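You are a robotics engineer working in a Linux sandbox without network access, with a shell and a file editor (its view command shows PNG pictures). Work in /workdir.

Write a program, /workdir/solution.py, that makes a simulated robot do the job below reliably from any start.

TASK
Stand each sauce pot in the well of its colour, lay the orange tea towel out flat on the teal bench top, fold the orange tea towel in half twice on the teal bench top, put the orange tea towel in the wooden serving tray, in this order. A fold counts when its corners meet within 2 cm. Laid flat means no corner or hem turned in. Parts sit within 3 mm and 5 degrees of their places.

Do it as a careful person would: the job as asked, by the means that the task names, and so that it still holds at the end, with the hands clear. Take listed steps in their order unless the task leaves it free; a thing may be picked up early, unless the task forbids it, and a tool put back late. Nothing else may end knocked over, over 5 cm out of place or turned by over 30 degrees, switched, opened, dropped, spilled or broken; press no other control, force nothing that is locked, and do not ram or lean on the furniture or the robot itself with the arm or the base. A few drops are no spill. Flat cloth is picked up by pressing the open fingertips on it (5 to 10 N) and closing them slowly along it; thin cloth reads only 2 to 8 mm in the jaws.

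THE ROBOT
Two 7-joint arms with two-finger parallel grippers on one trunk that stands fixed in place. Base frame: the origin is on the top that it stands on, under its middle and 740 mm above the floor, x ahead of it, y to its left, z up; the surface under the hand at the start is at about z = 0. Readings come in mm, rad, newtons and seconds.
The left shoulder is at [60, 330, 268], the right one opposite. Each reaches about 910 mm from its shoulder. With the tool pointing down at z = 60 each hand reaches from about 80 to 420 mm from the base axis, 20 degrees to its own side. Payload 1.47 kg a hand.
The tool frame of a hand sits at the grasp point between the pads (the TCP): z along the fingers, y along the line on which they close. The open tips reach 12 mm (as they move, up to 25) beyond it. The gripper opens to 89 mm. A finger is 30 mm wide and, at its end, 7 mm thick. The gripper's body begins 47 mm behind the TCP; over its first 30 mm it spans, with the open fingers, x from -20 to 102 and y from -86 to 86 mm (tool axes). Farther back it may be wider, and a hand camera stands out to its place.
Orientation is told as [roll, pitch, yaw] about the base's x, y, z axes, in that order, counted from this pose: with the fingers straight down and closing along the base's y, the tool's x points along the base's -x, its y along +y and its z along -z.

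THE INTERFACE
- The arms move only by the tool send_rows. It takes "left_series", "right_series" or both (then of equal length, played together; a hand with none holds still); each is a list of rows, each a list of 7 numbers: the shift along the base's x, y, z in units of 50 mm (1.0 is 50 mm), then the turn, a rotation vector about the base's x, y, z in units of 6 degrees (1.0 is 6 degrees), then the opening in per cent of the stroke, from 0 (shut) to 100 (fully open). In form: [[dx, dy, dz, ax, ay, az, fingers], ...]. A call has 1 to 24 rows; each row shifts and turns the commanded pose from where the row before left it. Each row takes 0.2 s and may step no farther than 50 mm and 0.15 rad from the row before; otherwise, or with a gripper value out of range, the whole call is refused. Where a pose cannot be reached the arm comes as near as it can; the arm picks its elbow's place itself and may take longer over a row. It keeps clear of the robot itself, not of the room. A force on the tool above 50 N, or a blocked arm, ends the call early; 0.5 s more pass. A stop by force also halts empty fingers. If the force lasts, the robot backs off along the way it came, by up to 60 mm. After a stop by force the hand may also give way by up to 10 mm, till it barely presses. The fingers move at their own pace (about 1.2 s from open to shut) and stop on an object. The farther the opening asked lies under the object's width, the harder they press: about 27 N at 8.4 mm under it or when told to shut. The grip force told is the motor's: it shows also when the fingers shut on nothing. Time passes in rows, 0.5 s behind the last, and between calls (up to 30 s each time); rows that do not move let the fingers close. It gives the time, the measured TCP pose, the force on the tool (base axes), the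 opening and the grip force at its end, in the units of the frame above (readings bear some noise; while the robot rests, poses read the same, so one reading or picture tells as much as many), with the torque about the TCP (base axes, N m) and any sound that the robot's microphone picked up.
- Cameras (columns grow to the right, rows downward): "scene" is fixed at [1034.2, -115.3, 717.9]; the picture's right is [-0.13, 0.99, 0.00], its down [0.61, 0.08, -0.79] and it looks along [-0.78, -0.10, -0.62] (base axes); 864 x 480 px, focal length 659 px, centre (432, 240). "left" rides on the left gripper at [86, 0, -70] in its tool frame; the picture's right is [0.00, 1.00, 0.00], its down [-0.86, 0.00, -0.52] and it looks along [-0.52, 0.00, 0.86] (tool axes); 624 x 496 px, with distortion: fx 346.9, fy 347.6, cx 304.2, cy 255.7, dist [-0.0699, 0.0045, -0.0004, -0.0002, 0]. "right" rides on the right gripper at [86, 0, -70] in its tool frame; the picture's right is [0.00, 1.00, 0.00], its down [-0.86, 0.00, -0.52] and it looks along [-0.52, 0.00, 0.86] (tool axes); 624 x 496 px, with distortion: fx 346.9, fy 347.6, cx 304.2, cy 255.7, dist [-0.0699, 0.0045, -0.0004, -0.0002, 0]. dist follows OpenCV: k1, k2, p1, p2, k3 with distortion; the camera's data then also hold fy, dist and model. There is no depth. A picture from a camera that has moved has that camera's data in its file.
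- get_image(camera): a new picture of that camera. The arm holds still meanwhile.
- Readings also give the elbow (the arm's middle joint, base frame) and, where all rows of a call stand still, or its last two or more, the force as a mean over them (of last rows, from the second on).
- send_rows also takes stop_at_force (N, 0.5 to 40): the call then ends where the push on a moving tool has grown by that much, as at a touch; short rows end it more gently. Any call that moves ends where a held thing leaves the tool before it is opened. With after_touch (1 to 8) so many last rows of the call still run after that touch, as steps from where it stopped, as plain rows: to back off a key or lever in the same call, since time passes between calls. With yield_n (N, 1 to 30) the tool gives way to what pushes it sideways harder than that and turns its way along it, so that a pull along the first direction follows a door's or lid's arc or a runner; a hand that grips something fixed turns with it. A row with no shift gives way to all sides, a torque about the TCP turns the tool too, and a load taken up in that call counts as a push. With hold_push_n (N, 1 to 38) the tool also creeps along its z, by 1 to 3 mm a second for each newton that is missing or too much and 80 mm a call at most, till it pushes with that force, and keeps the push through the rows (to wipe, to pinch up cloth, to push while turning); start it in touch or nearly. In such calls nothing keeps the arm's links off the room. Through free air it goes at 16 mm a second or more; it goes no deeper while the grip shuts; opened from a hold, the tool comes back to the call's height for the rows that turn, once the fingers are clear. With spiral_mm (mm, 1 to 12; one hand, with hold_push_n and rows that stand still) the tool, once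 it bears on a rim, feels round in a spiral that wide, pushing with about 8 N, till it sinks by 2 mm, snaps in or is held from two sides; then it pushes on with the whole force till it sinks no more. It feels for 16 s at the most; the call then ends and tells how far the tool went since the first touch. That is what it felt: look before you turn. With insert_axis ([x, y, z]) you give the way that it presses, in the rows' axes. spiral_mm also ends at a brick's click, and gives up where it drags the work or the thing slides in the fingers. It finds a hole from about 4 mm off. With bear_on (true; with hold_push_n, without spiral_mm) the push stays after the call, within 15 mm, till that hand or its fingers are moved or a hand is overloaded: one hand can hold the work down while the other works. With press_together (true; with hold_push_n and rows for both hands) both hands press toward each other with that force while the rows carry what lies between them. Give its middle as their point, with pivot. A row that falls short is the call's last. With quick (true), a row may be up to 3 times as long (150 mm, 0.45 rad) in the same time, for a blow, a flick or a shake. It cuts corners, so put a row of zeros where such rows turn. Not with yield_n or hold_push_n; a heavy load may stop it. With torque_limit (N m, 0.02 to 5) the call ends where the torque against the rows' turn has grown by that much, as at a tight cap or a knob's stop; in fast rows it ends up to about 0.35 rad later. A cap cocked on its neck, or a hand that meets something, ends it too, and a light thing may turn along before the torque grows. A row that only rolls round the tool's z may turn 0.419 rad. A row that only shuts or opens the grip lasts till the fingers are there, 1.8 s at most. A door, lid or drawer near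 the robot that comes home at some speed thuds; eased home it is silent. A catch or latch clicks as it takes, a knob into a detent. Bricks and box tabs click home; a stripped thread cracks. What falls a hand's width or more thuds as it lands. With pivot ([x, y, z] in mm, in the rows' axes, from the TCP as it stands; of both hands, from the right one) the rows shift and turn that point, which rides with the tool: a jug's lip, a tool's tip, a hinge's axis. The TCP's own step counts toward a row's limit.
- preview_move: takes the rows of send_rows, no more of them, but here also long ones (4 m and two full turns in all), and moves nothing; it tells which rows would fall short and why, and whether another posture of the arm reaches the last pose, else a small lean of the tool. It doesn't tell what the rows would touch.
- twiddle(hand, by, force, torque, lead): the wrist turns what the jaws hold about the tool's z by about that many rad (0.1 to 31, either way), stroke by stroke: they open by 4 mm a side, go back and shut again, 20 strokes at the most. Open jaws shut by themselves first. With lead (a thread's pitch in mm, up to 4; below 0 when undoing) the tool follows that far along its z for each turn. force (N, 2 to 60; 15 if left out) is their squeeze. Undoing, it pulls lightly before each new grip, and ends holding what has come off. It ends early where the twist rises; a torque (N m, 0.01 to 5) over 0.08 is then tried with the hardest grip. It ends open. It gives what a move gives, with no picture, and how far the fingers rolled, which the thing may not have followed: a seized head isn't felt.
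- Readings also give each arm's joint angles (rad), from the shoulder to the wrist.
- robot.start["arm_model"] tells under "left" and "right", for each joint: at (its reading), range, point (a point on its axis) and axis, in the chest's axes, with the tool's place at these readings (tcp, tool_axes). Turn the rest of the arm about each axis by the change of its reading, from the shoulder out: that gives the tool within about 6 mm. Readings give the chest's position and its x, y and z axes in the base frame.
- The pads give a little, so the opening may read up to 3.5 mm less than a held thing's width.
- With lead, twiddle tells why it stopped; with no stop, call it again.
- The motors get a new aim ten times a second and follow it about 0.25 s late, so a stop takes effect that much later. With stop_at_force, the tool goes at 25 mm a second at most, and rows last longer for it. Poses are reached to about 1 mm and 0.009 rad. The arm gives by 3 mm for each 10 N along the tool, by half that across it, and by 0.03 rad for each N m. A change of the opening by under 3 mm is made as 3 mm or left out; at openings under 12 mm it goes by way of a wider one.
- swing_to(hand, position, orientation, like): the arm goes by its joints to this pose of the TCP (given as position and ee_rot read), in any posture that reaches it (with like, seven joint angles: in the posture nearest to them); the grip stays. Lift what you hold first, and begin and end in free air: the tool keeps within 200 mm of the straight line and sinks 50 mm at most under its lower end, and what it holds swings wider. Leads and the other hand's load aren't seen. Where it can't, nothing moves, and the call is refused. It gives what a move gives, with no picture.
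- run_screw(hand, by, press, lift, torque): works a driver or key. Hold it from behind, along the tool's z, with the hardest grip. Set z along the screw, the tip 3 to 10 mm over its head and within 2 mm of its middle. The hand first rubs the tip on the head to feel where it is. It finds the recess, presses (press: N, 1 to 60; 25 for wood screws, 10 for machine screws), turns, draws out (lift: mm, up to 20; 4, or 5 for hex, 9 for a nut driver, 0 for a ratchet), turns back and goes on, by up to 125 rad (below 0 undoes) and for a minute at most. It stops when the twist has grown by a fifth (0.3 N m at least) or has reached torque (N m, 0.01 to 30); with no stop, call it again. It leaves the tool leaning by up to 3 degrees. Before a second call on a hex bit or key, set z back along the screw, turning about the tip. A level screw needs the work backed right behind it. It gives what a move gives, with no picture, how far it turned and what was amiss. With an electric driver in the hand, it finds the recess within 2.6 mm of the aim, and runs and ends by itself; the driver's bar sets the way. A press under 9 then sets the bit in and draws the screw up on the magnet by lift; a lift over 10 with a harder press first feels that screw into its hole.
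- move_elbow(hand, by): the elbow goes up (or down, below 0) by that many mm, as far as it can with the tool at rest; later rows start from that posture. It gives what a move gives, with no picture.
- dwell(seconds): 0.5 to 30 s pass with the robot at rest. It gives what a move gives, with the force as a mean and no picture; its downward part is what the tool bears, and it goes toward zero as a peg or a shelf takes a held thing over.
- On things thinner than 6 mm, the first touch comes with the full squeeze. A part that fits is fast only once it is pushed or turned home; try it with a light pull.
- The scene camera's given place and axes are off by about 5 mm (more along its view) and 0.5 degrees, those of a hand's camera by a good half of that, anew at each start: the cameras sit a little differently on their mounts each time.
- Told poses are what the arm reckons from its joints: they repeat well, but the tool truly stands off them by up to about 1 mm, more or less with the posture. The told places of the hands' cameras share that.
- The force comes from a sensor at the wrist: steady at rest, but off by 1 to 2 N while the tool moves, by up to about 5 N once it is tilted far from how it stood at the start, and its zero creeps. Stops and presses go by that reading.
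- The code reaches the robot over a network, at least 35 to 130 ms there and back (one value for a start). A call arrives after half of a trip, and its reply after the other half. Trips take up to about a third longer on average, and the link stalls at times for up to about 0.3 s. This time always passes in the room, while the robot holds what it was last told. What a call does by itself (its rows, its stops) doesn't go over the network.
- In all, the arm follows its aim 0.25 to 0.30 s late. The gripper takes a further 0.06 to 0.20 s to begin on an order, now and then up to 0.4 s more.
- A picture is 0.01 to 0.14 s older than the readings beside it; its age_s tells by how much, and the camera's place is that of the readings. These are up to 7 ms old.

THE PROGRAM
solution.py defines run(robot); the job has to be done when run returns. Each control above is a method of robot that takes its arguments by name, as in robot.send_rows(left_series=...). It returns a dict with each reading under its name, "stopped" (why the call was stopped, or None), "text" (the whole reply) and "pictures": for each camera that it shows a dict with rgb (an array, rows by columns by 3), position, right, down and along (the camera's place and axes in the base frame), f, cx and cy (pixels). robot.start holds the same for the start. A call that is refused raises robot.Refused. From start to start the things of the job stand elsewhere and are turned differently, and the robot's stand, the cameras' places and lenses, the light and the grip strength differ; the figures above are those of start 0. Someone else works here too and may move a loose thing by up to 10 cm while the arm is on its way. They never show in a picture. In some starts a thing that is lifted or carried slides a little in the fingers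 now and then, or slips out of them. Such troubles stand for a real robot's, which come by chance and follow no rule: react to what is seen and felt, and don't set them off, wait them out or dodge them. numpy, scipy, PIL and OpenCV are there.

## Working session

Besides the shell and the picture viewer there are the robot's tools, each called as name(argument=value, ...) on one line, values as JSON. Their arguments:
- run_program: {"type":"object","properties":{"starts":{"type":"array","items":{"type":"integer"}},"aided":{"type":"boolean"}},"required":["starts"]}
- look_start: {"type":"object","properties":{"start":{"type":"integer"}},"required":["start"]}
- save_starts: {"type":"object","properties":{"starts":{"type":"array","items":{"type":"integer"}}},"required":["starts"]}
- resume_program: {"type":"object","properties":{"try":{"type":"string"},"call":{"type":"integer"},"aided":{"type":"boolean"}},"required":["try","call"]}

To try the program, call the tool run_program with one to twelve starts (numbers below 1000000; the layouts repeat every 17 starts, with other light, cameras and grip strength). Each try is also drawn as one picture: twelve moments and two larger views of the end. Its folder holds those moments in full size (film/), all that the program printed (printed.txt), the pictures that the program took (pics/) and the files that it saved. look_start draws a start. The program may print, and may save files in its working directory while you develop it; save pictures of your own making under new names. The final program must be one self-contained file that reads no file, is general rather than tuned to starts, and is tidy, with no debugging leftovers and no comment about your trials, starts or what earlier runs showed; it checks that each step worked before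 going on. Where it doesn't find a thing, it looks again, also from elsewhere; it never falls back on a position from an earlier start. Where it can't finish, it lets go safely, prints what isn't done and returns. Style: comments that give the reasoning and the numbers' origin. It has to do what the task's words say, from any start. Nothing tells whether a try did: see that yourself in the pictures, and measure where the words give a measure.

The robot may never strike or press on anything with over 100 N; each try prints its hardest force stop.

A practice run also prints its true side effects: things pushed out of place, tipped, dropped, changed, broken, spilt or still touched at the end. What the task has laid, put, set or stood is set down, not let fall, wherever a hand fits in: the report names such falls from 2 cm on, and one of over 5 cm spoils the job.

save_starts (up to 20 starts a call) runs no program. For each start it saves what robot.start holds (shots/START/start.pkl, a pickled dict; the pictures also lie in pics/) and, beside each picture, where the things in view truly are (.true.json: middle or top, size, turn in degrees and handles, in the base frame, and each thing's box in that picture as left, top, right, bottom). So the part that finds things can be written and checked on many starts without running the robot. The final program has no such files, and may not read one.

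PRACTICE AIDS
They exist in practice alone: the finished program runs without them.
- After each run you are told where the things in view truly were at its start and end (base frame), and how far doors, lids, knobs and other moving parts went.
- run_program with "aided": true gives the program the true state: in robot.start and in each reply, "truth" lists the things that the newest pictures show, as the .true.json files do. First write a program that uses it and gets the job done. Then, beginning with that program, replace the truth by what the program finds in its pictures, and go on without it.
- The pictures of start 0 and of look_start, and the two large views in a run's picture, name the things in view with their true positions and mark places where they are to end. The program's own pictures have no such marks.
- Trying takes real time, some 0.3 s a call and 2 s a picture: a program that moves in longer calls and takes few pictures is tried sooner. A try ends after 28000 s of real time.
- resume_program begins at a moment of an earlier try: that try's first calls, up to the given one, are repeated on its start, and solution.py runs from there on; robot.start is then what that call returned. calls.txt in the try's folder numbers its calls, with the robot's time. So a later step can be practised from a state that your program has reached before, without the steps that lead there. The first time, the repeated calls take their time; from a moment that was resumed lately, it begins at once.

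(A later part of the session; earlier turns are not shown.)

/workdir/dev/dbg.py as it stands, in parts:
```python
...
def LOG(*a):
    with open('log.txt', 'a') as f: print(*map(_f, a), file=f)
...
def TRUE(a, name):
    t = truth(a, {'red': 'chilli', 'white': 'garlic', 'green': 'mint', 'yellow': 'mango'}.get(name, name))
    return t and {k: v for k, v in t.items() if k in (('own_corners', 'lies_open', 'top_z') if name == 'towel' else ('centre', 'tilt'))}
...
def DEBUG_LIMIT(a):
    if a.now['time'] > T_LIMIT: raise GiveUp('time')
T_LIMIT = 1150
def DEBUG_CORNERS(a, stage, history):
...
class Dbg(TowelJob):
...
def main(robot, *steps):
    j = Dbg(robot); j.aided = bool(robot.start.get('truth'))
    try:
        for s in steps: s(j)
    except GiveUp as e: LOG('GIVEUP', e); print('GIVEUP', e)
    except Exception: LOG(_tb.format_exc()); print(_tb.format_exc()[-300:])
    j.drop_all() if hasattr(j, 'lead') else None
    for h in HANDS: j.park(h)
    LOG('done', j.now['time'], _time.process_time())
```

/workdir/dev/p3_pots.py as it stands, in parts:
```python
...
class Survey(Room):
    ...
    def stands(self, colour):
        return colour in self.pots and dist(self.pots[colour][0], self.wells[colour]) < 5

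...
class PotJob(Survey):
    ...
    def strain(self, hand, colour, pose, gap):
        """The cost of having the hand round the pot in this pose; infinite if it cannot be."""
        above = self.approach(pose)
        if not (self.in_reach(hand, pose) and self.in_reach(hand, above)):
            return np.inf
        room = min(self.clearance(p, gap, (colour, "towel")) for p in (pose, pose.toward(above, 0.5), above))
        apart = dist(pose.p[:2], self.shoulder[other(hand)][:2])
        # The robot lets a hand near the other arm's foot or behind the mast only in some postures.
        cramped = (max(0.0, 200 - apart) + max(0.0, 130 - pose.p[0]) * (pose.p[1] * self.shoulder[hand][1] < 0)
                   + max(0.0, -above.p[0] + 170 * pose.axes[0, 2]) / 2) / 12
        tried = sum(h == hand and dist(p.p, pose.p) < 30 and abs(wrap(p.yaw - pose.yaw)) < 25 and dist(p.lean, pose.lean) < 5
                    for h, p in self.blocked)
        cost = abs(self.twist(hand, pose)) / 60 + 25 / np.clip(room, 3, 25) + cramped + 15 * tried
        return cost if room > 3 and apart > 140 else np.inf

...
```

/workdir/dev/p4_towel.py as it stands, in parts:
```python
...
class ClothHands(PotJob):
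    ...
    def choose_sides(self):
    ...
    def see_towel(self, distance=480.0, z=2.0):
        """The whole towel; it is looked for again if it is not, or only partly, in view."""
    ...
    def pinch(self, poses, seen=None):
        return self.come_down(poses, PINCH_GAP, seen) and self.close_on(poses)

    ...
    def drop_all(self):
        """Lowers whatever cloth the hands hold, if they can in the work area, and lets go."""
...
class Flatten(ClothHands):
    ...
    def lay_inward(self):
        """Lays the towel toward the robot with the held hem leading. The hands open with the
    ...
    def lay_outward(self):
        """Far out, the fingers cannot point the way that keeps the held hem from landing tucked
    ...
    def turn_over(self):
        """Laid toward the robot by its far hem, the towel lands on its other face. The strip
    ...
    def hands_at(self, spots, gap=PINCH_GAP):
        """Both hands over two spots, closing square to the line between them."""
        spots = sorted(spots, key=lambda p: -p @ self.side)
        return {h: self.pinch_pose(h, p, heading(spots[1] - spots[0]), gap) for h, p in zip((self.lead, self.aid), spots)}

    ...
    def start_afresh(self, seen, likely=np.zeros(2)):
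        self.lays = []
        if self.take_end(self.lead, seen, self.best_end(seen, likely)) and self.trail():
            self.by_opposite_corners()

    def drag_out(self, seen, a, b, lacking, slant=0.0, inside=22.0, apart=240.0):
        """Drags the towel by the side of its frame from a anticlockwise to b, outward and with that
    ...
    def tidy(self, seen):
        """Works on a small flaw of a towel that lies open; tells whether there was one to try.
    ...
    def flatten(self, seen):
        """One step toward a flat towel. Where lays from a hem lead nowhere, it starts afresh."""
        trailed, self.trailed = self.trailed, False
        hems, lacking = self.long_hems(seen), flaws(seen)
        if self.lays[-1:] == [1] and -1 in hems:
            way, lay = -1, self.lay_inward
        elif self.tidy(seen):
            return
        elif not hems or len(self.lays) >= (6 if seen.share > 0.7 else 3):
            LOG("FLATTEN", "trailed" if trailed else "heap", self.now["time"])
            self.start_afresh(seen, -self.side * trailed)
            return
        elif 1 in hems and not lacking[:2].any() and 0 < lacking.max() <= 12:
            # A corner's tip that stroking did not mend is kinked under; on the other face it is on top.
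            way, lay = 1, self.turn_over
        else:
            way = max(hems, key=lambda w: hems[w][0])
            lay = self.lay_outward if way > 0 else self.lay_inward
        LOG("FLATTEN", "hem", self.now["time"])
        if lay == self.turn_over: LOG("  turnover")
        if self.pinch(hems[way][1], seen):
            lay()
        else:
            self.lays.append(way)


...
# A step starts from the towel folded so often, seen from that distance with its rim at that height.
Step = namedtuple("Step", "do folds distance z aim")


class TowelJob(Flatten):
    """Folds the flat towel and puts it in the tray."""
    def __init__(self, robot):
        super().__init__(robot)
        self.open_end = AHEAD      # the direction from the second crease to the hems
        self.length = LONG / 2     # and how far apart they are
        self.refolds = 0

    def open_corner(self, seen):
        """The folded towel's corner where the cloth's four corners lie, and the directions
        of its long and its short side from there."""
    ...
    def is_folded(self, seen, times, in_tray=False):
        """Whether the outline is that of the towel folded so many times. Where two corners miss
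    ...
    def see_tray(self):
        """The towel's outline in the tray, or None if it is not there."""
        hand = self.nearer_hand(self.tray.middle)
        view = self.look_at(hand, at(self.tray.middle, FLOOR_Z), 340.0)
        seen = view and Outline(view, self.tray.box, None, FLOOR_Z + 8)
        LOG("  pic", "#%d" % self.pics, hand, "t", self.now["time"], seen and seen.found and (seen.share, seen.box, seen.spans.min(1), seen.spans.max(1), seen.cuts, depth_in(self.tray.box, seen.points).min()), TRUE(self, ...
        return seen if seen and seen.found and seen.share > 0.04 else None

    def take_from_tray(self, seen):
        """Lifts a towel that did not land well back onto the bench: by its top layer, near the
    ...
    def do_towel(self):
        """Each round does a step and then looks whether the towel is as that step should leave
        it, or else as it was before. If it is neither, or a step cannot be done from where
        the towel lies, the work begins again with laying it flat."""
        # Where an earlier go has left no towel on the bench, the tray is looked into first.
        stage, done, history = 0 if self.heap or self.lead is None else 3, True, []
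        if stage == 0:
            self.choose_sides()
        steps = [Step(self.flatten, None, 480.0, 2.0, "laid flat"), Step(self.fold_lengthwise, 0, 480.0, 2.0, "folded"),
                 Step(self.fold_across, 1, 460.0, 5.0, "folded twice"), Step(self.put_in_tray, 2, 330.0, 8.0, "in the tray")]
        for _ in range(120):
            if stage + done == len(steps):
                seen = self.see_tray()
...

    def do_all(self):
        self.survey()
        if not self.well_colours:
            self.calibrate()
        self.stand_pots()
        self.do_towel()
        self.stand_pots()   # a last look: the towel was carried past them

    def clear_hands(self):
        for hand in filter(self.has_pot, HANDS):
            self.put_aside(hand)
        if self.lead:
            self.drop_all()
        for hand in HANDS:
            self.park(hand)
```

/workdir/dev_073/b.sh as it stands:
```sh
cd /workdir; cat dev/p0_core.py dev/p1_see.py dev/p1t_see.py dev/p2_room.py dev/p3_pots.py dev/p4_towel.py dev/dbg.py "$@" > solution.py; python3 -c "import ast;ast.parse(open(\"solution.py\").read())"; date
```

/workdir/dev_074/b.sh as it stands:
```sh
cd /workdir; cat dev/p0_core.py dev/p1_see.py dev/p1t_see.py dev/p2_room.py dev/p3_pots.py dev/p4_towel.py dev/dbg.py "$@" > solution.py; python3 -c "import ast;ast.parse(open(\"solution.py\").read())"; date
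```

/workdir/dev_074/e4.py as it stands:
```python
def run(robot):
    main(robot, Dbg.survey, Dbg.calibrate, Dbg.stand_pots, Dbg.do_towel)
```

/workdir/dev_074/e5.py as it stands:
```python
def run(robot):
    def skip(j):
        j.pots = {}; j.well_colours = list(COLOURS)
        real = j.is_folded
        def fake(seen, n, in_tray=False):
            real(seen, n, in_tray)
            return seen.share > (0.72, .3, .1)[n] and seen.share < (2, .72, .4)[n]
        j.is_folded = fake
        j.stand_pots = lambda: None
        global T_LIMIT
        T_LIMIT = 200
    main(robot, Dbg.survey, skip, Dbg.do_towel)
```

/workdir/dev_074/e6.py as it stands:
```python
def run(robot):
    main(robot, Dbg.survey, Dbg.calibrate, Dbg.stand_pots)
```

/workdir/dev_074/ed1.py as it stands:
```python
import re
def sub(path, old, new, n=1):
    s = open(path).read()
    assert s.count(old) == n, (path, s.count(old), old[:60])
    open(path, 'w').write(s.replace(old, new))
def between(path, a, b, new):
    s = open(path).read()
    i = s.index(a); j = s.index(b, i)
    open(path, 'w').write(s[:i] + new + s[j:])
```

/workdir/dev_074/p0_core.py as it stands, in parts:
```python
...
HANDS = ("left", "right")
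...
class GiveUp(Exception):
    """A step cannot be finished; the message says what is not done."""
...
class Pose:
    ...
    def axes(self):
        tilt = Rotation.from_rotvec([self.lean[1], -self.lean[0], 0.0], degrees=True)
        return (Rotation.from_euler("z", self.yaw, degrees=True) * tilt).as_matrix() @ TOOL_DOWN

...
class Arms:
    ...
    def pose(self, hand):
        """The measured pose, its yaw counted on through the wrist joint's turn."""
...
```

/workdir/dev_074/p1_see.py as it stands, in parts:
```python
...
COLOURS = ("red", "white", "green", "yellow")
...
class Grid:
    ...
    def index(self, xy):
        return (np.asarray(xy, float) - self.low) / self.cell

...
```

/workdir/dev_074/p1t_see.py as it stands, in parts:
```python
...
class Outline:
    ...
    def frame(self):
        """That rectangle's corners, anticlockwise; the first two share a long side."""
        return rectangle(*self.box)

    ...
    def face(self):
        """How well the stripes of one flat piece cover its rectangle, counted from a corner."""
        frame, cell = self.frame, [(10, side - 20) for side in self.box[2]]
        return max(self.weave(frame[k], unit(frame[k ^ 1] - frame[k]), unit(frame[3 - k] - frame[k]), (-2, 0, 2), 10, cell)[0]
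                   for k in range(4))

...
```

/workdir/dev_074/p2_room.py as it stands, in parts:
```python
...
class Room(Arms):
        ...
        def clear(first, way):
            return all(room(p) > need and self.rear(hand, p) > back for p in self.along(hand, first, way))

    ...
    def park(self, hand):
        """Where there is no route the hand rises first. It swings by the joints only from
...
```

```bash
cd /workdir/dev; cat > edit_b.py <<'EOF'
from ed1 import *
T='p4_towel.py'; P='p3_pots.py'
sub(T,"        elif self.tidy(seen):\n","        elif self.tidy(seen) or not lacking.any():\n")
sub(P,'''        # The robot lets a hand near the other arm's foot or behind the mast only in some postures.
        cramped = (max(0.0, 200 - apart) + max(0.0, 130 - pose.p[0]) * (pose.p[1] * self.shoulder[hand][1] < 0)
                   + max(0.0, -above.p[0] + 170 * pose.axes[0, 2]) / 2) / 12
''','''        # The robot lets a hand near the other arm's foot or across the mast, and a wrist behind
        # its own foot, only in some postures.
        cramped = (max(0.0, 200 - apart) + max(0.0, 130 - pose.p[0]) * (pose.p[1] * self.shoulder[hand][1] < 0)
                   + max(0.0, 247 * pose.axes[0, 2] - pose.p[0]) / 2) / 12
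''')
s=open(T).read()
s+='''

def run(robot):
    """Up to three goes, each from a new look round, and each ending with the hands clear."""
    job = TowelJob(robot)
    for _ in range(3):
        trouble = None
        for step in (job.do_all, job.clear_hands):
            try:
                step()
            except Exception as error:   # a refusal or a picture that makes no sense must not end the run
                LOG("GIVEUP", _tb.format_exc())
                trouble = trouble or error
        if trouble is None:
            return
    print("Not done:", ", ".join(job.to_do()) + ".", "Last trouble:", trouble)
'''
open(T,'w').write(s)
sub(T,'''    def clear_hands(self):''','''    def to_do(self):
        pots = ["the %s pot in its well" % c for c in COLOURS if not (self.well_colours and self.stands(c))]
        return pots + ["the towel " + aim for aim in AIMS[self.stage:]] or ["clearing the hands"]

    def clear_hands(self):''')
sub(T,'''Step = namedtuple("Step", "do folds distance z aim")
''','''Step = namedtuple("Step", "do folds distance z")
AIMS = ("laid flat", "folded once", "folded twice", "in the tray")
''')
sub(T,'''        self.refolds = 0

''','''        self.refolds = 0
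        self.stage = 0             # how many of the AIMS have been seen to be reached

''')
s=open(T).read()
a=s.index('        # Where an earlier go has left'); b=s.index('    def do_all(self')
s=s[:a]+'''        steps = [Step(self.flatten, None, 480.0, 2.0), Step(self.fold_lengthwise, 0, 480.0, 2.0),
                 Step(self.fold_across, 1, 460.0, 5.0), Step(self.put_in_tray, 2, 330.0, 8.0)]
        # Where an earlier go has left no towel on the bench, the tray is looked into first.
        wanted, history = len(steps), []
        if self.heap or self.lead is None:
            self.choose_sides()
            wanted = self.stage + 1
        for _ in range(120):
            if wanted >= len(steps):
                seen = self.see_tray()
                DEBUG_CORNERS(self, 4, [4])
                if seen and self.is_folded(seen, 2, in_tray=True):
                    LOG("END", self.now["time"], TRUE(self, "towel"))
                    self.stage = len(steps)
                    return
                if seen:
                    self.take_from_tray(seen)
                    self.drop_all()
                self.stage, wanted, self.refolds = 0, 1, self.refolds + 1
            seen = self.see_towel(*steps[wanted][2:])
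            self.stage = next((n for n in (wanted, self.stage) if n and self.is_folded(seen, steps[n].folds)), 0)
            self.refolds += wanted == 3 and self.stage == 0
            LOG("STATE", self.stage, self.now["time"], seen.face() if self.stage else "")
            history.append(self.stage)
            DEBUG_CORNERS(self, self.stage, history)
            if self.stage and history[-4:] == [self.stage] * 4:
                self.stage, wanted = 0, 1
                self.start_afresh(seen)
            else:
                wanted = self.stage + (steps[self.stage].do(seen) or self.stage == 0)
            self.drop_all()
            DEBUG_LIMIT(self)
        raise GiveUp("the towel did not come out right")

'''+s[b:]
open(T,'w').write(s)
sub('dbg.py',"    if a.now['time'] > T_LIMIT: raise GiveUp('time')","    if a.now['time'] > T_LIMIT: raise TimeUp()\nclass TimeUp(BaseException): pass")
sub('dbg.py',"    except GiveUp as e:","    except TimeUp: LOG('GIVEUP time')\n    except GiveUp as e:")
sub('dbg.py',"    j.drop_all() if hasattr(j, 'lead') else None\n    for h in HANDS: j.park(h)\n","    j.clear_hands()\n")
open('e4.py','w').write('''real_run = run
def run(robot):
    j = Dbg(robot); j.aided = bool(robot.start.get('truth'))
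    globals()['TowelJob'] = lambda robot: j
    try: real_run(robot)
    except TimeUp: LOG('GIVEUP time'); j.clear_hands()
    LOG('done', j.now['time'], _time.process_time())
''')
EOF
python3 edit_b.py; cd ..; sh dev/b.sh dev/e5.py; sed -n 1,200p dev/mock.py | head -60; (OMP_NUM_THREADS=1 M=a timeout 200 python3 dev/mock.py 3 & OMP_NUM_THREADS=1 M=b FLAT=1 timeout 200 python3 dev/mock.py 5; wait); tail -n 25 /tmp/mocka/log.txt | cut -c1-160; echo; grep -n -A12 Trace /tmp/mock[ab]/log.txt | head -40
```

```text
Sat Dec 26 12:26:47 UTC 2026
"""Crude kinematic stand-in for the robot: only for catching programming errors."""
import sys, pickle, json, numpy as np, cv2, runpy, os
from scipy.spatial.transform import Rotation as Rot
G = runpy.run_path('/workdir/solution.py'); View=G['View']; at=G['at']; direction=G['direction']; rectangle=G['rectangle']
R0=np.diag([-1.,1,-1])
COL={'red':(195,85,77),'white':(238,238,228),'green':(108,160,95),'yellow':(220,183,80)}
SAID=set()
def once(*a):
    if (a[0],a[1]//15) not in SAID: SAID.add((a[0],a[1]//15)); print(*a)
class Cloth:
    def __init__(s,c,k):
        s.n=(16,11); U=np.stack(np.meshgrid(np.linspace(-199,199,16),np.linspace(-134,134,11),indexing='ij'),-1).reshape(-1,2); s.U=U
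        a=k*1.1; W=U@direction([a*57,a*57+90]); s.X=at(c+np.c_[50*np.sin(W[:,0]/70)+.1*W[:,1],90*np.sin(W[:,1]/90)+.1*W[:,0]],1.)
        if os.environ.get('FLAT'): s.X=at(np.array([355,-340.])+U[:,::-1]*(1.04,1),1.)
        s.D=np.linalg.norm(U[:,None]-U,axis=2); s.I,s.J=np.nonzero(np.triu(s.D<40,1)); s.L=s.D[s.I,s.J]; s.pin={}
    def step(s,tips):
        if not s.pin and s.X[:,2].max()<3: return
        X=s.X; N=len(X)
        for _ in range(8):
            X[:,2]=np.maximum(X[:,2]-12,1)
            for it in range(8):
                d=X[s.J]-X[s.I]; l=np.linalg.norm(d,axis=1)+1e-6; e=(l-s.L)/l; air=(X[s.I,2]>3)|(X[s.J,2]>3); c=(np.where(e>0,e,np.maximum(e,-1)*.5*air))[:,None]*d*.22
                w=np.where(X[:,2]>3,1,.5)
                for k in range(3): X[:,k]+=w*(np.bincount(s.I,c[:,k],N)-np.bincount(s.J,c[:,k],N))
                for h,(i,o) in s.pin.items():
                    d=X-tips[h]; l=np.linalg.norm(d,axis=1)+1e-6; X[:]=tips[h]+d*np.minimum(1,s.D[i]/l)[:,None]
                for h,(i,o) in s.pin.items(): X[i]=tips[h]
                X[:,2]=np.maximum(X[:,2],1)
    def taut(s,tips):
        return len(s.pin)==2 and np.linalg.norm(tips['left']-tips['right'])>s.D[s.pin['left'][0],s.pin['right'][0]]
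class Robot:
    class Refused(Exception): pass
    def __init__(s,k):
        s.start=pickle.load(open(f'/workdir/shots/{k}/start.pkl','rb')); s.t=0; s.calls=0
        T={x['name']:x for x in json.load(open(f'/workdir/shots/{k}/pics/000_scene.true.json'))['things']}
        s.p={h:np.array(s.start[h+'_position']) for h in('left','right')}; s.R={h:R0.copy() for h in s.p}; s.g={h:89. for h in s.p}
        s.pots={c:at(T[n+' sauce pot']['centre'],0) for c,n in zip(COL,('chilli','garlic','mint','mango'))}
        s.tray=G['Tray'](T['serving tray']['top'][:2],T['serving tray']['yaw']+90); s.held={}
        s.bench=rectangle(np.array(T.get('teal bench top',{'top':{5:[150,150],7:[200,-100]}.get(k%17,[180,50])})['top'][:2]),0,np.array([690,1290]))
        s.ch={h:G['Chain'](s.start['arm_model'][h],np.array(s.start['chest position'])) for h in s.p}; s.q={h:np.array(s.start[h+'_joint angles']) for h in s.p}; s.rear=0; s.swings=0
        s.cloth=Cloth(np.array(T['orange tea towel']['centre'][:2]),k)
    def reply(s,stopped=None):
        r={'stopped':stopped,'text':'every row is in reach','time':s.t,'pictures':{},'truth':[{'name':'towel','own_corners':s.cloth.X[[0,10,165,175]].round().tolist()}]}; s.calls+=1
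        for h in s.p:
            y=330 if h=='left' else -330
            tw=G['wrap'](G['Pose'].of(s.p[h],s.R[h]).yaw-G['heading'](s.p[h][:2]-[60,y])-180)
            r.update({h+'_position':s.p[h].round(1).tolist(),h+'_ee_rot':Rot.from_matrix(s.R[h]@R0).as_euler('xyz').tolist(),h+'_opening':s.g[h],h+'_contact_force':[0,0,0],h+'_torque':[0,0,0],h+'_mean force':[0,0,0],h+'_gripper_force':0,h+'_elbow':s.ch[h].state(s.q[h])[0][3].tolist(),h+'_joint angles':s.q[h].tolist()})
        return r
    def send_rows(s,left_series=None,right_series=None,**k):
        json.dumps([left_series,right_series,k])
        if left_series and right_series: assert len(left_series)==len(right_series)
        for n in range(len(left_series or right_series)):
            for h,rows in (('left',left_series),('right',right_series)):
                if rows is None: continue
                assert 1<=len(rows)<=24
                r=rows[n]
                q=3 if k.get('quick') else 1
                assert np.linalg.norm(r[:3])<=q and np.radians(6*np.linalg.norm(r[3:6]))<=.15*q and 0<=r[6]<=100,r
                s.p[h]=s.p[h]+50*np.array(r[:3]); s.R[h]=Rot.from_rotvec(6*np.array(r[3:6]),degrees=True).as_matrix()@s.R[h]
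                s.q[h]=s.ch[h].solve(s.q[h],s.p[h],s.R[h])[0]; P,A,t,_=s.ch[h].state(s.q[h]); s.rear=min(s.rear,G['elbow_rear'](P[3,0],A[3,0]))
5 t=248 191 swings 7 rear -150 0; GIVEUP time; done 248 21;  [508.2, 306.7, 513.3, 103.9]
3 t=263 208 swings 3 rear -113 0; GIVEUP time; done 263 23.3;  [884.0, 621.2, 474.2, 300.6]
  balance 54/1.50:0.15(0) 49/1.45:0.15(0) 44/1.40:0.15(0) 39/1.34:0.15(0) 34/1.29:0.15(0) 29/1.24:0.15(0) 24/1.19:0.15(0) 19/1.13:0.15(0) 14/1.08:0.15(0)
  pinch ((right [370,-513,10] 180 0)) 171
  pic #20 right t 175 (0.359 ([370,-373] 90.5 [381,160]) [342,95] [381,158] [5.5,2.6,5.5,5.4] 1) {[[444,-193,1],[389,-182,1],[421,-546,1],[420,-540,1]]}
STATE 2 175 0.145
FOLD (2.25 right) [371,-563] [368,-183] 175
  balance 54/1.50:0.15(0) 49/1.45:0.15(0) 44/1.40:0.15(0) 39/1.34:0.15(0) 34/1.29:0.15(0) 29/1.24:0.15(0) 24/1.19:0.15(0) 19/1.13:0.15(0) 14/1.08:0.15(0)
  pinch ((right [371,-514,10] 181 0)) 195
  pic #22 right t 200 (0.359 ([370,-373] 90 [381,159]) [357,94] [381,158] [5.5,2.4,7.0,5.2] 1) {[[444,-193,1],[389,-182,1],[421,-546,1],[420,-540,1]]}
STATE 2 200 0.146
  pic #23 right t 205 (0.351 ([375,-373] 85.9 [381,145]) [361,94] [380,124] [5.4,2.5,59.5,4.6] 0.94) {[[444,-193,1],[389,-182,1],[421,-546,1],[420,-540,1]]}
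  end right ([292,-547] [317,-538] True False) ([291,-547] [316,-539] True False)
  pinch ((right [316,-539,10] 18.3 3)) 211
   swivel right 1.73 0.116 5.36e-08
  pic #24 left t 230 (0.103 ([348,-361] 92.8 [299,50]) [264,30] [266,49] [52,217,2500,175] 0.895) {[[359,-239,1],[362,-210,1],[342,-556,58],[349,-552,4]]}
  length 338
  pic #25 left t 232 (0.0424 ([344,-293] 92.9 [131,48]) [107,39] [107,47] [347,196,640,473] 0.89) {[[358,-257,1],[363,-223,1],[348,-559,58],[350,-555,4]]}
  end left ([361,-211] [352,-237] True False) ([359,-226] [353,-253] True False)
  pinch ((left [353,-253,10] 76.7 3)) 238
  span 425 1 (3 3) 242
  lay 60 15
  pic #26 right t 254 (0.585 ([447,-422] 106 [411,238]) [113,110] [388,233] [15.2,5.5,2.1,2.1] 1) {[[284,-283,1],[480,-200,1],[404,-643,1],[362,-562,1]]}
KEEP 1 False 254
  next ([404,-641] [418,-620] True False) 454 102
GIVEUP time
done 263 23.3
```

```bash
cd /workdir/dev; python3 - <<'EOF'
from ed1 import *
sub('p4_towel.py','''            wanted = self.stage + 1
        for _ in range(120):''','''            self.stage = min(self.stage, len(steps) - 1)
            wanted = max(self.stage, 1)
        for _ in range(120):''')
EOF
cat > e7.py <<'EOF'
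def run(robot):
    def t(j):
        j.pots = {}; j.well_colours = list(COLOURS)
        j.choose_sides(); j.last_seen = np.array([355., -340])
        def grab(sign):
            seen = j.see_towel()
            x = (seen.points[:, 0] * sign).max() * sign - sign * 45
            ok = j.pinch(j.hands_at([np.array([min(x, 480), seen.middle[1] + s]) for s in (-140, 140)]))
            LOG('grab', ok); return ok
        seen = j.see_towel()
        sides = [(seen.frame[k], seen.frame[(k + 1) % 4]) for k in range(4)]
        LOG(j.drag_out(seen, *sides[0], 15, 0.7)); seen = j.see_towel()
        LOG(j.drag_out(seen, *sides[2], 15, 0., 70., 320.)); seen = j.see_towel()
        LOG(j.drag_out(seen, *sides[1], 15, 0., 70., 320.))
        if grab(1): j.lay_outward()
        j.drop_all()
        if grab(-1): j.lay_inward()
        j.drop_all()
        if grab(1): j.turn_over()
        j.drop_all()
        seen = j.see_towel(); LOG(j.tidy(seen)); j.flatten(j.see_towel()); j.drop_all(); LOG(j.to_do())
    main(robot, Dbg.survey, t)
EOF
cd ..; sh dev/b.sh dev/e7.py;  OMP_NUM_THREADS=1 M=b FLAT=1 timeout 200 python3 dev/mock.py 3 & sleep 3; sh dev/b.sh dev/e6.py; OMP_NUM_THREADS=1 M=a timeout 200 python3 dev/mock.py 2; wait; cut -c1-150 /tmp/mockb/log.txt; cut -c1-120 /tmp/mocka/log.txt | grep -v swivel | tail -n 32
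```

```text
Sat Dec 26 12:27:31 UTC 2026
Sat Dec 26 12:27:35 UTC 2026
3 t=219 178 swings 2 rear -125 0; done 219 13.4;  [884.0, 621.2, 474.2, 300.6]
2 t=168 149 swings 4 rear -131 7; done 168 16.6;  [2.6, 2.8, 1.9, 1.2]
survey 10.4 [[-132,-744],[532,-744],[544,-732],[544,532],[532,544],[-132,544],[-144,532],[-144,-732]] ([294,378] 277) ((360 -333 211 0 40) (360 -333 1
area 1 [351,-354] 11.5 0
  pic #9 right t 12.4 (1.01 ([355,-340] 90 [402,282]) [399,282] [402,282] [2.19,2.47,2.61,3.05] 1) {[[216,-539,1],[494,-539,1],[216,-141,1],[494,-141,
TIDY drag True [0.82,0.57] 15 (65) 12.4
  drag 65
True
  pic #11 right t 31.4 (1.01 ([355,-340] 90 [402,282]) [400,282] [402,282] [3.2,2.31,1.91,2.07] 1) {[[216,-539,1],[494,-539,1],[216,-141,1],[494,-141,
TIDY drag True [-1.0,-0.0] 15 (65) 31.4
  drag 60
True
  pic #13 right t 48 (1.01 ([355,-340] 90 [402,282]) [399,281] [400,282] [1.18,2.47,2.03,2.07] 1) {[[216,-539,1],[494,-539,1],[216,-141,1],[494,-141,1
TIDY drag False [0.0,1.0] 15 (65) 48
  drag 65
True
  pic #15 right t 60 (1.01 ([355,-340] 90 [402,282]) [399,281] [400,282] [1.18,2.47,2.03,2.07] 1) {[[216,-539,1],[494,-539,1],[216,-141,1],[494,-141,1
  pinch ((right [451,-480,10] 90 6) (left [451,-200,10] 90 6)) 68.6
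grab True
  span 292 1 (6 6) 72.6
  lay 0 0
  pic #16 right t 86.8 (0.6 ([405,-352] 90 [341,277]) [297,190] [341,266] [14.5,3.0,12.2,14.9] 0.989) {[[310,-504,1],[536,-469,1],[283,-193,1],[549,-1
  pinch ((right [311,-490,10] 90 6) (left [311,-210,10] 90 6)) 95.6
grab True
  span 372 -1 (6 6) 99.6
  lay 0 0
  tilt left 35 45
  tilt right 35 45
  drag 35
  pic #17 right t 120 (0.692 ([416,-386] 89.9 [390,255]) [374,186] [389,234] [7.1,13.7,2.3,2.0] 0.983) {[[313,-574,1],[527,-575,1],[313,-197,1],[525,-
  pic #18 right t 121 (0.697 ([416,-386] 90.2 [390,255]) [374,187] [390,237] [7.4,13.6,2.5,2.3] 0.971) {[[313,-574,1],[527,-575,1],[313,-197,1],[525,-
  pinch ((right [480,-527,10] 90 6) (left [480,-247,10] 90 6)) 130
grab True
  span 292 -1 (6 6) 134
  lay 0 0
  pic #19 right t 159 (0.546 ([395,-343] 90.5 [336,250]) [309,173] [320,235] [3.7,16.5,36.6,55.0] 1) {[[511,-492,1],[271,-491,1],[483,-205,1],[271,-19
False
  pic #20 right t 160 (0.549 ([395,-343] 90.6 [337,250]) [309,174] [321,235] [2.3,17.1,33.3,55.4] 1) {[[511,-492,1],[271,-491,1],[483,-205,1],[271,-19
FLATTEN heap 160
  pic #21 right t 164 (0.545 ([394,-344] 90.9 [338,249]) [306,173] [320,233] [3.2,18.7,31.0,52.6] 1) {[[511,-492,1],[271,-491,1],[483,-205,1],[271,-19
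  end right ([281,-499] [299,-483] True False) ([287,-503] [301,-483] True False)
  pinch ((right [301,-483,10] 54.3 6)) 170
  pic #22 left t 186 (0.0729 ([355,-389] 85.6 [261,51]) [241,27] [242,44] [4,1072,406,149] 0.874) {[[339,-439,1],[348,-545,82],[361,-258,1],[342,-343,
  length 290
  pic #23 left t 188 (0.0302 ([355,-338] 89.6 [126,34]) [124,24] [124,33] [460,4529,3201,1127] 0.908) {[[339,-444,1],[349,-545,82],[359,-271,1],[342,-
  end left ([359,-259] [354,-286] True False) ([357,-275] [354,-303] True False)
  pinch ((left [354,-303,10] 84.1 6)) 194
  span 389 1 (6 6) 198
  lay 60 15
  pic #24 right t 210 (0.453 ([397,-380] 91.5 [379,242]) [65.5,26.0] [362,241] [11.5,0.8,1.5,6.6] 1) {[[356,-390,1],[488,-569,1],[378,-191,1],[274,-32
KEEP 1 False 210
  next ([285,-346] [304,-335] True False) 265 221
(the red pot in its well the white pot in its well the green pot in its well the yellow pot in its well the towel laid flat the towel folded once the 
done 219 13.4
survey 10.4 [[-132,-644],[532,-644],[544,-632],[544,632],[532,644],[-132,644],[-144,632],[-144,-632]] ([309,190] 319) ((
mount wells left 3 [0.04,-0.54,1.06,-0.04,0.0,0.0] 0.389
mount wells right 3 [0.29,-0.63,0.78,-0.12,-0.04,-0.03] 0.39
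plan yellow left [274,-89,56] 117 0 [381,32,62] 137 36.8
take yellow left 1 [275,-89] [274,-89] None
rim yellow [-0.66,-0.19] 0.1 [0.0,0.0,0.0,1.0] drop 0 [351,60,143] None
lowered [0.03,0.07,-1.5] [0.0,0.0,0.0] False
relay green left [36.6,-81.4,56.0] 86.7 0 [186,-44,56] 109 57.2
take green left 1 [37.9,-81.4] [36.6,-81.4] None
lowered [0.0,0.0,-1.5] [0.0,0.0,0.0] False
plan green right [186,-44,56] 246 0 [411,68,62] 229 68.4
take green right 1 [187,-42] [186,-44] None
rim green [1.03,-0.19] 0.0942 [0.0,0.0,1.0,0.0] drop 1 [385,38,143] None
lowered [-0.01,-0.05,-1.5] [0.0,0.0,0.0] False
relay white right [178,-243,55] 217 30 [219,-160,55] 227 89.5
take white right 1 [174,-246] [174,-246] None
lowered [-0.02,0.05,-1.46] [0.0,0.0,0.0] False
plan white left [216,-164,56] 108 0 [444,105,62] 200 100
take white left 1 [216,-165] [216,-164] None
rim white [-0.66,-0.19] 0.1 [0.0,1.0,0.0,0.0] drop 0.5 [405,91,143] None
lowered [0.05,0.04,-1.5] [0.0,0.0,0.0] False
relay red right [10,-230,55] 259 30 [189,-160,55] 233 121
take red right 1 [10,-235] [9,-235] None
lowered [-0.02,0.01,-1.46] [0.0,0.0,0.0] False
plan red left [186,-164,56] 104 0 [475,141,62] 195 141
take red left 1 [186,-166] [186,-164] None
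rim red [0.47,1.22] 0.1 [1.0,0.0,0.0,0.0] drop 0.5 [435,130,143] None
lowered [-0.02,0.01,-1.5] [0.0,0.0,0.0] False
check ((0.951 [-1.5,-1.71]) (0.949 [-1.58,-2.5]) (0.949 [0.12,-2.17]) (0.956 [0.42,-0.58]))
done 168 16.6
```

```bash
cd /workdir; sh dev/b.sh dev/e4.py; rm -rf dev_077; mkdir dev_077; cp dev/p[0-4]*.py dev/dbg.py dev/e4.py dev_077/
```

```text
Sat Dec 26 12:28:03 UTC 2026
```

run_program(starts=[84,85,86,87,88,90,91,93,94,96,97,98], aided=true)

```text
start 84: the program ran to its end; ended at 1215 s after 755 calls; force stops 0; side effects: none; picture: runs/077_start84/film.png
truly, at the start (base frame, mm): wooden serving tray middle [274.0, 191.0, 16.0], turned 177.0 degrees; chilli sauce pot middle [123.0, -487.0, 30.0], turned 26.0 degrees; garlic sauce pot middle [59.0, -225.0, 30.0], turned -41.0 degrees; mint sauce pot middle [184.0, -303.0, 30.0], turned -78.0 degrees; mango sauce pot middle [91.0, -106.0, 30.0], turned -8.0 degrees; orange tea towel middle [410.0, -367.0, 30.0], its own corners [[459.0, -458.0, 2.0], [369.0, -395.0, 1.0], [487.0, -308.0, 5.0], [442.0, -436.0, 43.0]], 16% lying open; teal bench top top [200.0, 0.0, 0.0], turned 90.0 degrees; serving tray top [276.0, 222.0, 6.0], turned 177.0 degrees
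truly, at the end (base frame, mm): wooden serving tray middle [275.0, 191.0, 16.0], turned 177.0 degrees; chilli sauce pot middle [341.0, 62.0, 36.0], turned 78.0 degrees; garlic sauce pot middle [291.0, 65.0, 36.0], turned -39.0 degrees; mint sauce pot middle [243.0, 68.0, 36.0], turned -5.0 degrees; mango sauce pot middle [195.0, 71.0, 36.0], turned -4.0 degrees; orange tea towel middle [348.0, -262.0, 5.0], its own corners [[415.0, -167.0, 13.0], [411.0, -175.0, 1.0], [412.0, -173.0, 2.0], [412.0, -162.0, 3.0]], 27% lying open; teal bench top top [200.0, 0.0, 0.0], turned 90.0 degrees; serving tray top [276.0, 222.0, 6.0], turned 177.0 degrees

start 85: the program ran to its end; ended at 871 s after 547 calls; force stops 0; side effects: none; picture: runs/077_start85/film.png
truly, at the start (base frame, mm): wooden serving tray middle [315.0, 2.0, 16.0], turned 147.0 degrees; chilli sauce pot middle [140.0, -229.0, 30.0], turned 8.0 degrees; garlic sauce pot middle [127.0, -590.0, 30.0], turned -80.0 degrees; mint sauce pot middle [235.0, -384.0, 30.0], turned 55.0 degrees; mango sauce pot middle [4.0, -208.0, 30.0], turned 60.0 degrees; orange tea towel middle [434.0, -449.0, 29.0], its own corners [[491.0, -539.0, 7.0], [401.0, -488.0, 1.0], [467.0, -402.0, 1.0], [462.0, -511.0, 45.0]], 15% lying open; teal bench top top [200.0, -100.0, 0.0], turned 90.0 degrees; serving tray top [332.0, 28.0, 6.0], turned 147.0 degrees
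truly, at the end (base frame, mm): wooden serving tray middle [309.0, -5.0, 16.0], turned 144.0 degrees; chilli sauce pot middle [293.0, -149.0, 36.0], turned -6.0 degrees; garlic sauce pot middle [254.0, -119.0, 36.0], turned -50.0 degrees; mint sauce pot middle [216.0, -91.0, 36.0], turned 122.0 degrees; mango sauce pot middle [176.0, -62.0, 36.0], turned 60.0 degrees; orange tea towel middle [324.0, 11.0, 10.0], its own corners [[216.0, -30.0, 7.0], [220.0, -16.0, 18.0], [213.0, -29.0, 11.0], [217.0, -24.0, 9.0]], 27% lying open; serving tray top [327.0, 20.0, 6.0], turned 144.0 degrees

start 86: the program ran to its end; ended at 1177 s after 708 calls; force stops 0; side effects: none; picture: runs/077_start86/film.png
truly, at the start (base frame, mm): wooden serving tray middle [299.0, 352.0, 16.0], turned -164.0 degrees; chilli sauce pot middle [142.0, -191.0, 30.0], turned -109.0 degrees; garlic sauce pot middle [49.0, 97.0, 30.0], turned -7.0 degrees; mint sauce pot middle [134.0, 53.0, 30.0], turned 180.0 degrees; mango sauce pot middle [367.0, 42.0, 30.0], turned 150.0 degrees; orange tea towel middle [406.0, -228.0, 25.0], its own corners [[474.0, -292.0, 16.0], [384.0, -271.0, 1.0], [428.0, -193.0, 27.0], [475.0, -288.0, 44.0]], 19% lying open; teal bench top top [200.0, 100.0, 0.0], turned 90.0 degrees; serving tray top [290.0, 381.0, 6.0], turned -164.0 degrees
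truly, at the end (base frame, mm): wooden serving tray middle [299.0, 353.0, 16.0], turned -164.0 degrees; chilli sauce pot middle [404.0, 254.0, 36.0], turned -40.0 degrees; garlic sauce pot middle [358.0, 240.0, 36.0], turned -52.0 degrees; mint sauce pot middle [311.0, 227.0, 36.0], turned -129.0 degrees; mango sauce pot middle [264.0, 213.0, 36.0], turned -161.0 degrees; orange tea towel middle [372.0, -259.0, 3.0], its own corners [[238.0, -68.0, 2.0], [238.0, -422.0, 7.0], [497.0, -459.0, 6.0], [510.0, -69.0, 1.0]], 90% lying open; teal bench top top [200.0, 100.0, 0.0], turned 90.0 degrees; serving tray top [290.0, 382.0, 6.0], turned -164.0 degrees

start 87: the program ran to its end; ended at 1188 s after 742 calls; force stops 0; side effects: none; picture: runs/077_start87/film.png
truly, at the start (base frame, mm): wooden serving tray middle [335.0, 169.0, 16.0], turned -131.0 degrees; chilli sauce pot middle [10.0, -235.0, 30.0], turned -164.0 degrees; garlic sauce pot middle [175.0, -246.0, 30.0], turned 37.0 degrees; mint sauce pot middle [38.0, -81.0, 30.0], turned -168.0 degrees; mango sauce pot middle [275.0, -89.0, 30.0], turned 121.0 degrees; orange tea towel middle [449.0, -344.0, 28.0], its own corners [[487.0, -450.0, 6.0], [397.0, -357.0, 1.0], [527.0, -293.0, 8.0], [471.0, -416.0, 34.0]], 17% lying open; teal bench top top [200.0, 0.0, 0.0], turned 90.0 degrees; serving tray top [311.0, 189.0, 6.0], turned -131.0 degrees
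truly, at the end (base frame, mm): wooden serving tray middle [335.0, 177.0, 16.0], turned -131.0 degrees; chilli sauce pot middle [478.0, 150.0, 36.0], turned -95.0 degrees; garlic sauce pot middle [446.0, 115.0, 36.0], turned -3.0 degrees; mint sauce pot middle [414.0, 77.0, 36.0], turned -64.0 degrees; mango sauce pot middle [382.0, 40.0, 36.0], turned 141.0 degrees; orange tea towel middle [359.0, -305.0, 4.0], its own corners [[420.0, -217.0, 5.0], [417.0, -195.0, 7.0], [421.0, -208.0, 8.0], [418.0, -214.0, 5.0]], 27% lying open; teal bench top top [200.0, 0.0, 0.0], turned 90.0 degrees; serving tray top [312.0, 197.0, 6.0], turned -131.0 degrees

start 88: the program ran to its end; ended at 1203 s after 697 calls; force stops 0; side effects: none; picture: runs/077_start88/film.png
truly, at the start (base frame, mm): wooden serving tray middle [296.0, 346.0, 16.0], turned -173.0 degrees; chilli sauce pot middle [114.0, -611.0, 30.0], turned -29.0 degrees; garlic sauce pot middle [187.0, -378.0, 30.0], turned -73.0 degrees; mint sauce pot middle [166.0, -239.0, 30.0], turned 95.0 degrees; mango sauce pot middle [197.0, -84.0, 30.0], turned -78.0 degrees; orange tea towel middle [377.0, -481.0, 22.0], its own corners [[418.0, -584.0, 15.0], [346.0, -497.0, 1.0], [434.0, -456.0, 19.0], [328.0, -570.0, 38.0]], 25% lying open; teal bench top top [200.0, -100.0, 0.0], turned 90.0 degrees; serving tray top [293.0, 377.0, 6.0], turned -173.0 degrees
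truly, at the end (base frame, mm): wooden serving tray middle [297.0, 346.0, 16.0], turned -173.0 degrees; chilli sauce pot middle [384.0, 232.0, 36.0], turned 91.0 degrees; garlic sauce pot middle [335.0, 225.0, 36.0], turned 45.0 degrees; mint sauce pot middle [288.0, 219.0, 36.0], turned 153.0 degrees; mango sauce pot middle [240.0, 214.0, 36.0], turned -57.0 degrees; orange tea towel middle [486.0, -365.0, 9.0], its own corners [[518.0, -606.0, 3.0], [453.0, -257.0, 1.0], [447.0, -151.0, 1.0], [378.0, -425.0, 15.0]], 35% lying open; teal bench top top [200.0, -100.0, 0.0], turned 90.0 degrees; serving tray top [293.0, 377.0, 6.0], turned -173.0 degrees

start 90: the program ran to its end; ended at 1279 s after 773 calls; force stops 0; side effects: none; picture: runs/077_start90/film.png
truly, at the start (base frame, mm): wooden serving tray middle [296.0, 358.0, 16.0], turned 176.0 degrees; chilli sauce pot middle [202.0, -255.0, 30.0], turned 144.0 degrees; garlic sauce pot middle [148.0, -28.0, 30.0], turned -109.0 degrees; mint sauce pot middle [46.0, -230.0, 30.0], turned -71.0 degrees; mango sauce pot middle [179.0, 141.0, 30.0], turned 63.0 degrees; orange tea towel middle [385.0, -144.0, 23.0], its own corners [[450.0, -245.0, 23.0], [361.0, -162.0, 1.0], [464.0, -102.0, 23.0], [346.0, -229.0, 13.0]], 26% lying open; teal bench top top [150.0, 150.0, 0.0], turned 90.0 degrees; serving tray top [298.0, 389.0, 6.0], turned 176.0 degrees
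truly, at the end (base frame, mm): wooden serving tray middle [296.0, 359.0, 16.0], turned 176.0 degrees; chilli sauce pot middle [360.0, 229.0, 36.0], turned -142.0 degrees; garlic sauce pot middle [313.0, 233.0, 36.0], turned -156.0 degrees; mint sauce pot middle [263.0, 236.0, 36.0], turned -89.0 degrees; mango sauce pot middle [215.0, 239.0, 36.0], turned 63.0 degrees; orange tea towel middle [289.0, -318.0, 7.0], its own corners [[400.0, -529.0, 8.0], [315.0, -297.0, 1.0], [261.0, -70.0, 5.0], [220.0, -410.0, 1.0]], 37% lying open; teal bench top top [150.0, 150.0, 0.0], turned 90.0 degrees; serving tray top [299.0, 390.0, 6.0], turned 176.0 degrees

start 91: the program ran to its end; ended at 649 s after 406 calls; force stops 0; side effects: none; picture: runs/077_start91/film.png
truly, at the start (base frame, mm): wooden serving tray middle [288.0, 147.0, 16.0], turned 153.0 degrees; chilli sauce pot middle [52.0, -114.0, 30.0], turned 2.0 degrees; garlic sauce pot middle [156.0, -81.0, 30.0], turned -42.0 degrees; mint sauce pot middle [240.0, -237.0, 30.0], turned 22.0 degrees; mango sauce pot middle [201.0, -518.0, 30.0], turned -150.0 degrees; orange tea towel middle [445.0, -333.0, 25.0], its own corners [[500.0, -419.0, 4.0], [412.0, -350.0, 1.0], [499.0, -291.0, 17.0], [461.0, -411.0, 63.0]], 22% lying open; teal bench top top [200.0, 0.0, 0.0], turned 90.0 degrees; serving tray top [302.0, 175.0, 6.0], turned 153.0 degrees
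truly, at the end (base frame, mm): wooden serving tray middle [289.0, 147.0, 16.0], turned 153.0 degrees; chilli sauce pot middle [299.0, 2.0, 36.0], turned -14.0 degrees; garlic sauce pot middle [254.0, 24.0, 36.0], turned -24.0 degrees; mint sauce pot middle [210.0, 46.0, 36.0], turned 35.0 degrees; mango sauce pot middle [168.0, 67.0, 36.0], turned -23.0 degrees; orange tea towel middle [300.0, 167.0, 11.0], its own corners [[201.0, 105.0, 7.0], [206.0, 124.0, 16.0], [201.0, 104.0, 13.0], [201.0, 111.0, 8.0]], 26% lying open; teal bench top top [200.0, 0.0, 0.0], turned 90.0 degrees; serving tray top [303.0, 175.0, 6.0], turned 153.0 degrees

start 93: the program ran to its end; ended at 1046 s after 676 calls; force stops 0; side effects: pressed on wall fence with the arm or base; picture: runs/077_start93/film.png
truly, at the start (base frame, mm): wooden serving tray middle [260.0, 279.0, 16.0], turned -18.0 degrees; chilli sauce pot middle [164.0, -584.0, 30.0], turned 167.0 degrees; garlic sauce pot middle [301.0, -301.0, 30.0], turned 48.0 degrees; mint sauce pot middle [110.0, -31.0, 30.0], turned 45.0 degrees; mango sauce pot middle [155.0, -272.0, 30.0], turned -136.0 degrees; orange tea towel middle [415.0, -438.0, 26.0], its own corners [[493.0, -500.0, 11.0], [402.0, -470.0, 1.0], [469.0, -375.0, 16.0], [439.0, -513.0, 62.0]], 23% lying open; serving tray top [251.0, 249.0, 6.0], turned -18.0 degrees
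truly, at the end (base frame, mm): wooden serving tray middle [263.0, 286.0, 16.0], turned -19.0 degrees; chilli sauce pot middle [236.0, 427.0, 36.0], turned 150.0 degrees; garlic sauce pot middle [281.0, 412.0, 36.0], turned 127.0 degrees; mint sauce pot middle [328.0, 396.0, 36.0], turned 110.0 degrees; mango sauce pot middle [373.0, 380.0, 36.0], turned -69.0 degrees; orange tea towel middle [245.0, 242.0, 10.0], its own corners [[155.0, 173.0, 12.0], [156.0, 174.0, 8.0], [157.0, 170.0, 7.0], [155.0, 176.0, 18.0]], 27% lying open; teal bench top top [200.0, -100.0, 0.0], turned 90.0 degrees; serving tray top [252.0, 257.0, 6.0], turned -19.0 degrees

start 94: the program ran to its end; ended at 513 s after 347 calls; force stops 0; side effects: none; picture: runs/077_start94/film.png
truly, at the start (base frame, mm): wooden serving tray middle [327.0, 374.0, 16.0], turned -133.0 degrees; chilli sauce pot middle [179.0, -20.0, 30.0], turned 134.0 degrees; garlic sauce pot middle [218.0, 66.0, 30.0], turned -47.0 degrees; mint sauce pot middle [400.0, 53.0, 30.0], turned -94.0 degrees; mango sauce pot middle [313.0, -27.0, 30.0], turned 93.0 degrees; orange tea towel middle [452.0, -210.0, 26.0], its own corners [[527.0, -298.0, 25.0], [425.0, -216.0, 1.0], [506.0, -192.0, 28.0], [456.0, -290.0, 51.0]], 21% lying open; teal bench top top [200.0, 100.0, 0.0], turned 90.0 degrees; serving tray top [305.0, 395.0, 6.0], turned -133.0 degrees
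truly, at the end (base frame, mm): wooden serving tray middle [328.0, 374.0, 16.0], turned -133.0 degrees; chilli sauce pot middle [469.0, 341.0, 36.0], turned -144.0 degrees; garlic sauce pot middle [435.0, 307.0, 36.0], turned 28.0 degrees; mint sauce pot middle [401.0, 270.0, 36.0], turned -46.0 degrees; mango sauce pot middle [368.0, 235.0, 36.0], turned 111.0 degrees; orange tea towel middle [303.0, 402.0, 11.0], its own corners [[271.0, 515.0, 13.0], [280.0, 509.0, 8.0], [274.0, 508.0, 7.0], [293.0, 508.0, 18.0]], 27% lying open; teal bench top top [200.0, 100.0, 0.0], turned 90.0 degrees; serving tray top [305.0, 395.0, 6.0], turned -133.0 degrees

start 96: the program ran to its end; ended at 1165 s after 697 calls; force stops 0; side effects: none; picture: runs/077_start96/film.png
truly, at the start (base frame, mm): wooden serving tray middle [256.0, 500.0, 16.0], turned 86.0 degrees; chilli sauce pot middle [216.0, -24.0, 30.0], turned -127.0 degrees; garlic sauce pot middle [143.0, -2.0, 30.0], turned -38.0 degrees; mint sauce pot middle [141.0, 155.0, 30.0], turned -158.0 degrees; mango sauce pot middle [257.0, 293.0, 30.0], turned 77.0 degrees; orange tea towel middle [380.0, -130.0, 28.0], its own corners [[404.0, -228.0, 6.0], [342.0, -149.0, 1.0], [441.0, -108.0, 12.0], [377.0, -206.0, 42.0]], 17% lying open; teal bench top top [200.0, 150.0, 0.0], turned 90.0 degrees; serving tray top [286.0, 497.0, 6.0], turned 86.0 degrees
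truly, at the end (base frame, mm): wooden serving tray middle [258.0, 504.0, 16.0], turned 83.0 degrees; chilli sauce pot middle [126.0, 446.0, 36.0], turned -26.0 degrees; garlic sauce pot middle [132.0, 495.0, 36.0], turned 107.0 degrees; mint sauce pot middle [137.0, 542.0, 36.0], turned 6.0 degrees; mango sauce pot middle [143.0, 591.0, 36.0], turned 180.0 degrees; orange tea towel middle [412.0, -242.0, 3.0], its own corners [[295.0, -42.0, 1.0], [275.0, -420.0, 1.0], [540.0, -445.0, 1.0], [546.0, -49.0, 1.0]], 94% lying open; teal bench top top [200.0, 150.0, 0.0], turned 90.0 degrees; serving tray top [289.0, 500.0, 6.0], turned 83.0 degrees

start 97: the program ran to its end; ended at 1171 s after 718 calls; force stops 0; side effects: none; picture: runs/077_start97/film.png
truly, at the start (base frame, mm): wooden serving tray middle [347.0, 223.0, 16.0], turned -1.0 degrees; chilli sauce pot middle [202.0, -222.0, 30.0], turned -130.0 degrees; garlic sauce pot middle [242.0, -27.0, 30.0], turned -39.0 degrees; mint sauce pot middle [108.0, 111.0, 30.0], turned -158.0 degrees; mango sauce pot middle [91.0, -188.0, 30.0], turned -128.0 degrees; orange tea towel middle [392.0, -268.0, 23.0], its own corners [[451.0, -355.0, 13.0], [366.0, -292.0, 1.0], [438.0, -226.0, 24.0], [358.0, -344.0, 1.0]], 25% lying open; teal bench top top [150.0, 100.0, 0.0], turned 90.0 degrees; serving tray top [347.0, 192.0, 6.0], turned -1.0 degrees
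truly, at the end (base frame, mm): wooden serving tray middle [347.0, 223.0, 16.0], turned -1.0 degrees; chilli sauce pot middle [276.0, 349.0, 36.0], turned -39.0 degrees; garlic sauce pot middle [324.0, 348.0, 36.0], turned 30.0 degrees; mint sauce pot middle [373.0, 347.0, 36.0], turned -68.0 degrees; mango sauce pot middle [422.0, 346.0, 36.0], turned -74.0 degrees; orange tea towel middle [346.0, -255.0, 2.0], its own corners [[203.0, -443.0, 3.0], [226.0, -55.0, 2.0], [495.0, -67.0, 3.0], [456.0, -461.0, 2.0]], 97% lying open; teal bench top top [150.0, 100.0, 0.0], turned 90.0 degrees; serving tray top [347.0, 192.0, 6.0], turned -1.0 degrees

start 98: the program ran to its end; ended at 1163 s after 750 calls; force stops 0; side effects: none; picture: runs/077_start98/film.png
truly, at the start (base frame, mm): wooden serving tray middle [167.0, 76.0, 16.0], turned 179.0 degrees; chilli sauce pot middle [100.0, -636.0, 30.0], turned -94.0 degrees; garlic sauce pot middle [234.0, -717.0, 30.0], turned 145.0 degrees; mint sauce pot middle [179.0, -446.0, 30.0], turned -157.0 degrees; mango sauce pot middle [172.0, -303.0, 30.0], turned 83.0 degrees; orange tea towel middle [373.0, -614.0, 25.0], its own corners [[446.0, -718.0, 19.0], [351.0, -634.0, 1.0], [419.0, -594.0, 19.0], [328.0, -699.0, 1.0]], 23% lying open; teal bench top top [150.0, -250.0, 0.0], turned 90.0 degrees; serving tray top [167.0, 107.0, 6.0], turned 179.0 degrees
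truly, at the end (base frame, mm): wooden serving tray middle [169.0, 84.0, 16.0], turned 179.0 degrees; chilli sauce pot middle [239.0, -42.0, 36.0], turned 17.0 degrees; garlic sauce pot middle [191.0, -41.0, 36.0], turned -124.0 degrees; mint sauce pot middle [142.0, -40.0, 36.0], turned -80.0 degrees; mango sauce pot middle [94.0, -39.0, 36.0], turned 71.0 degrees; orange tea towel middle [172.0, 137.0, 12.0], its own corners [[243.0, 227.0, 34.0], [236.0, 221.0, 20.0], [228.0, 227.0, 14.0], [239.0, 211.0, 34.0]], 25% lying open; teal bench top top [150.0, -250.0, 0.0], turned 90.0 degrees; serving tray top [170.0, 115.0, 6.0], turned 179.0 degrees
```

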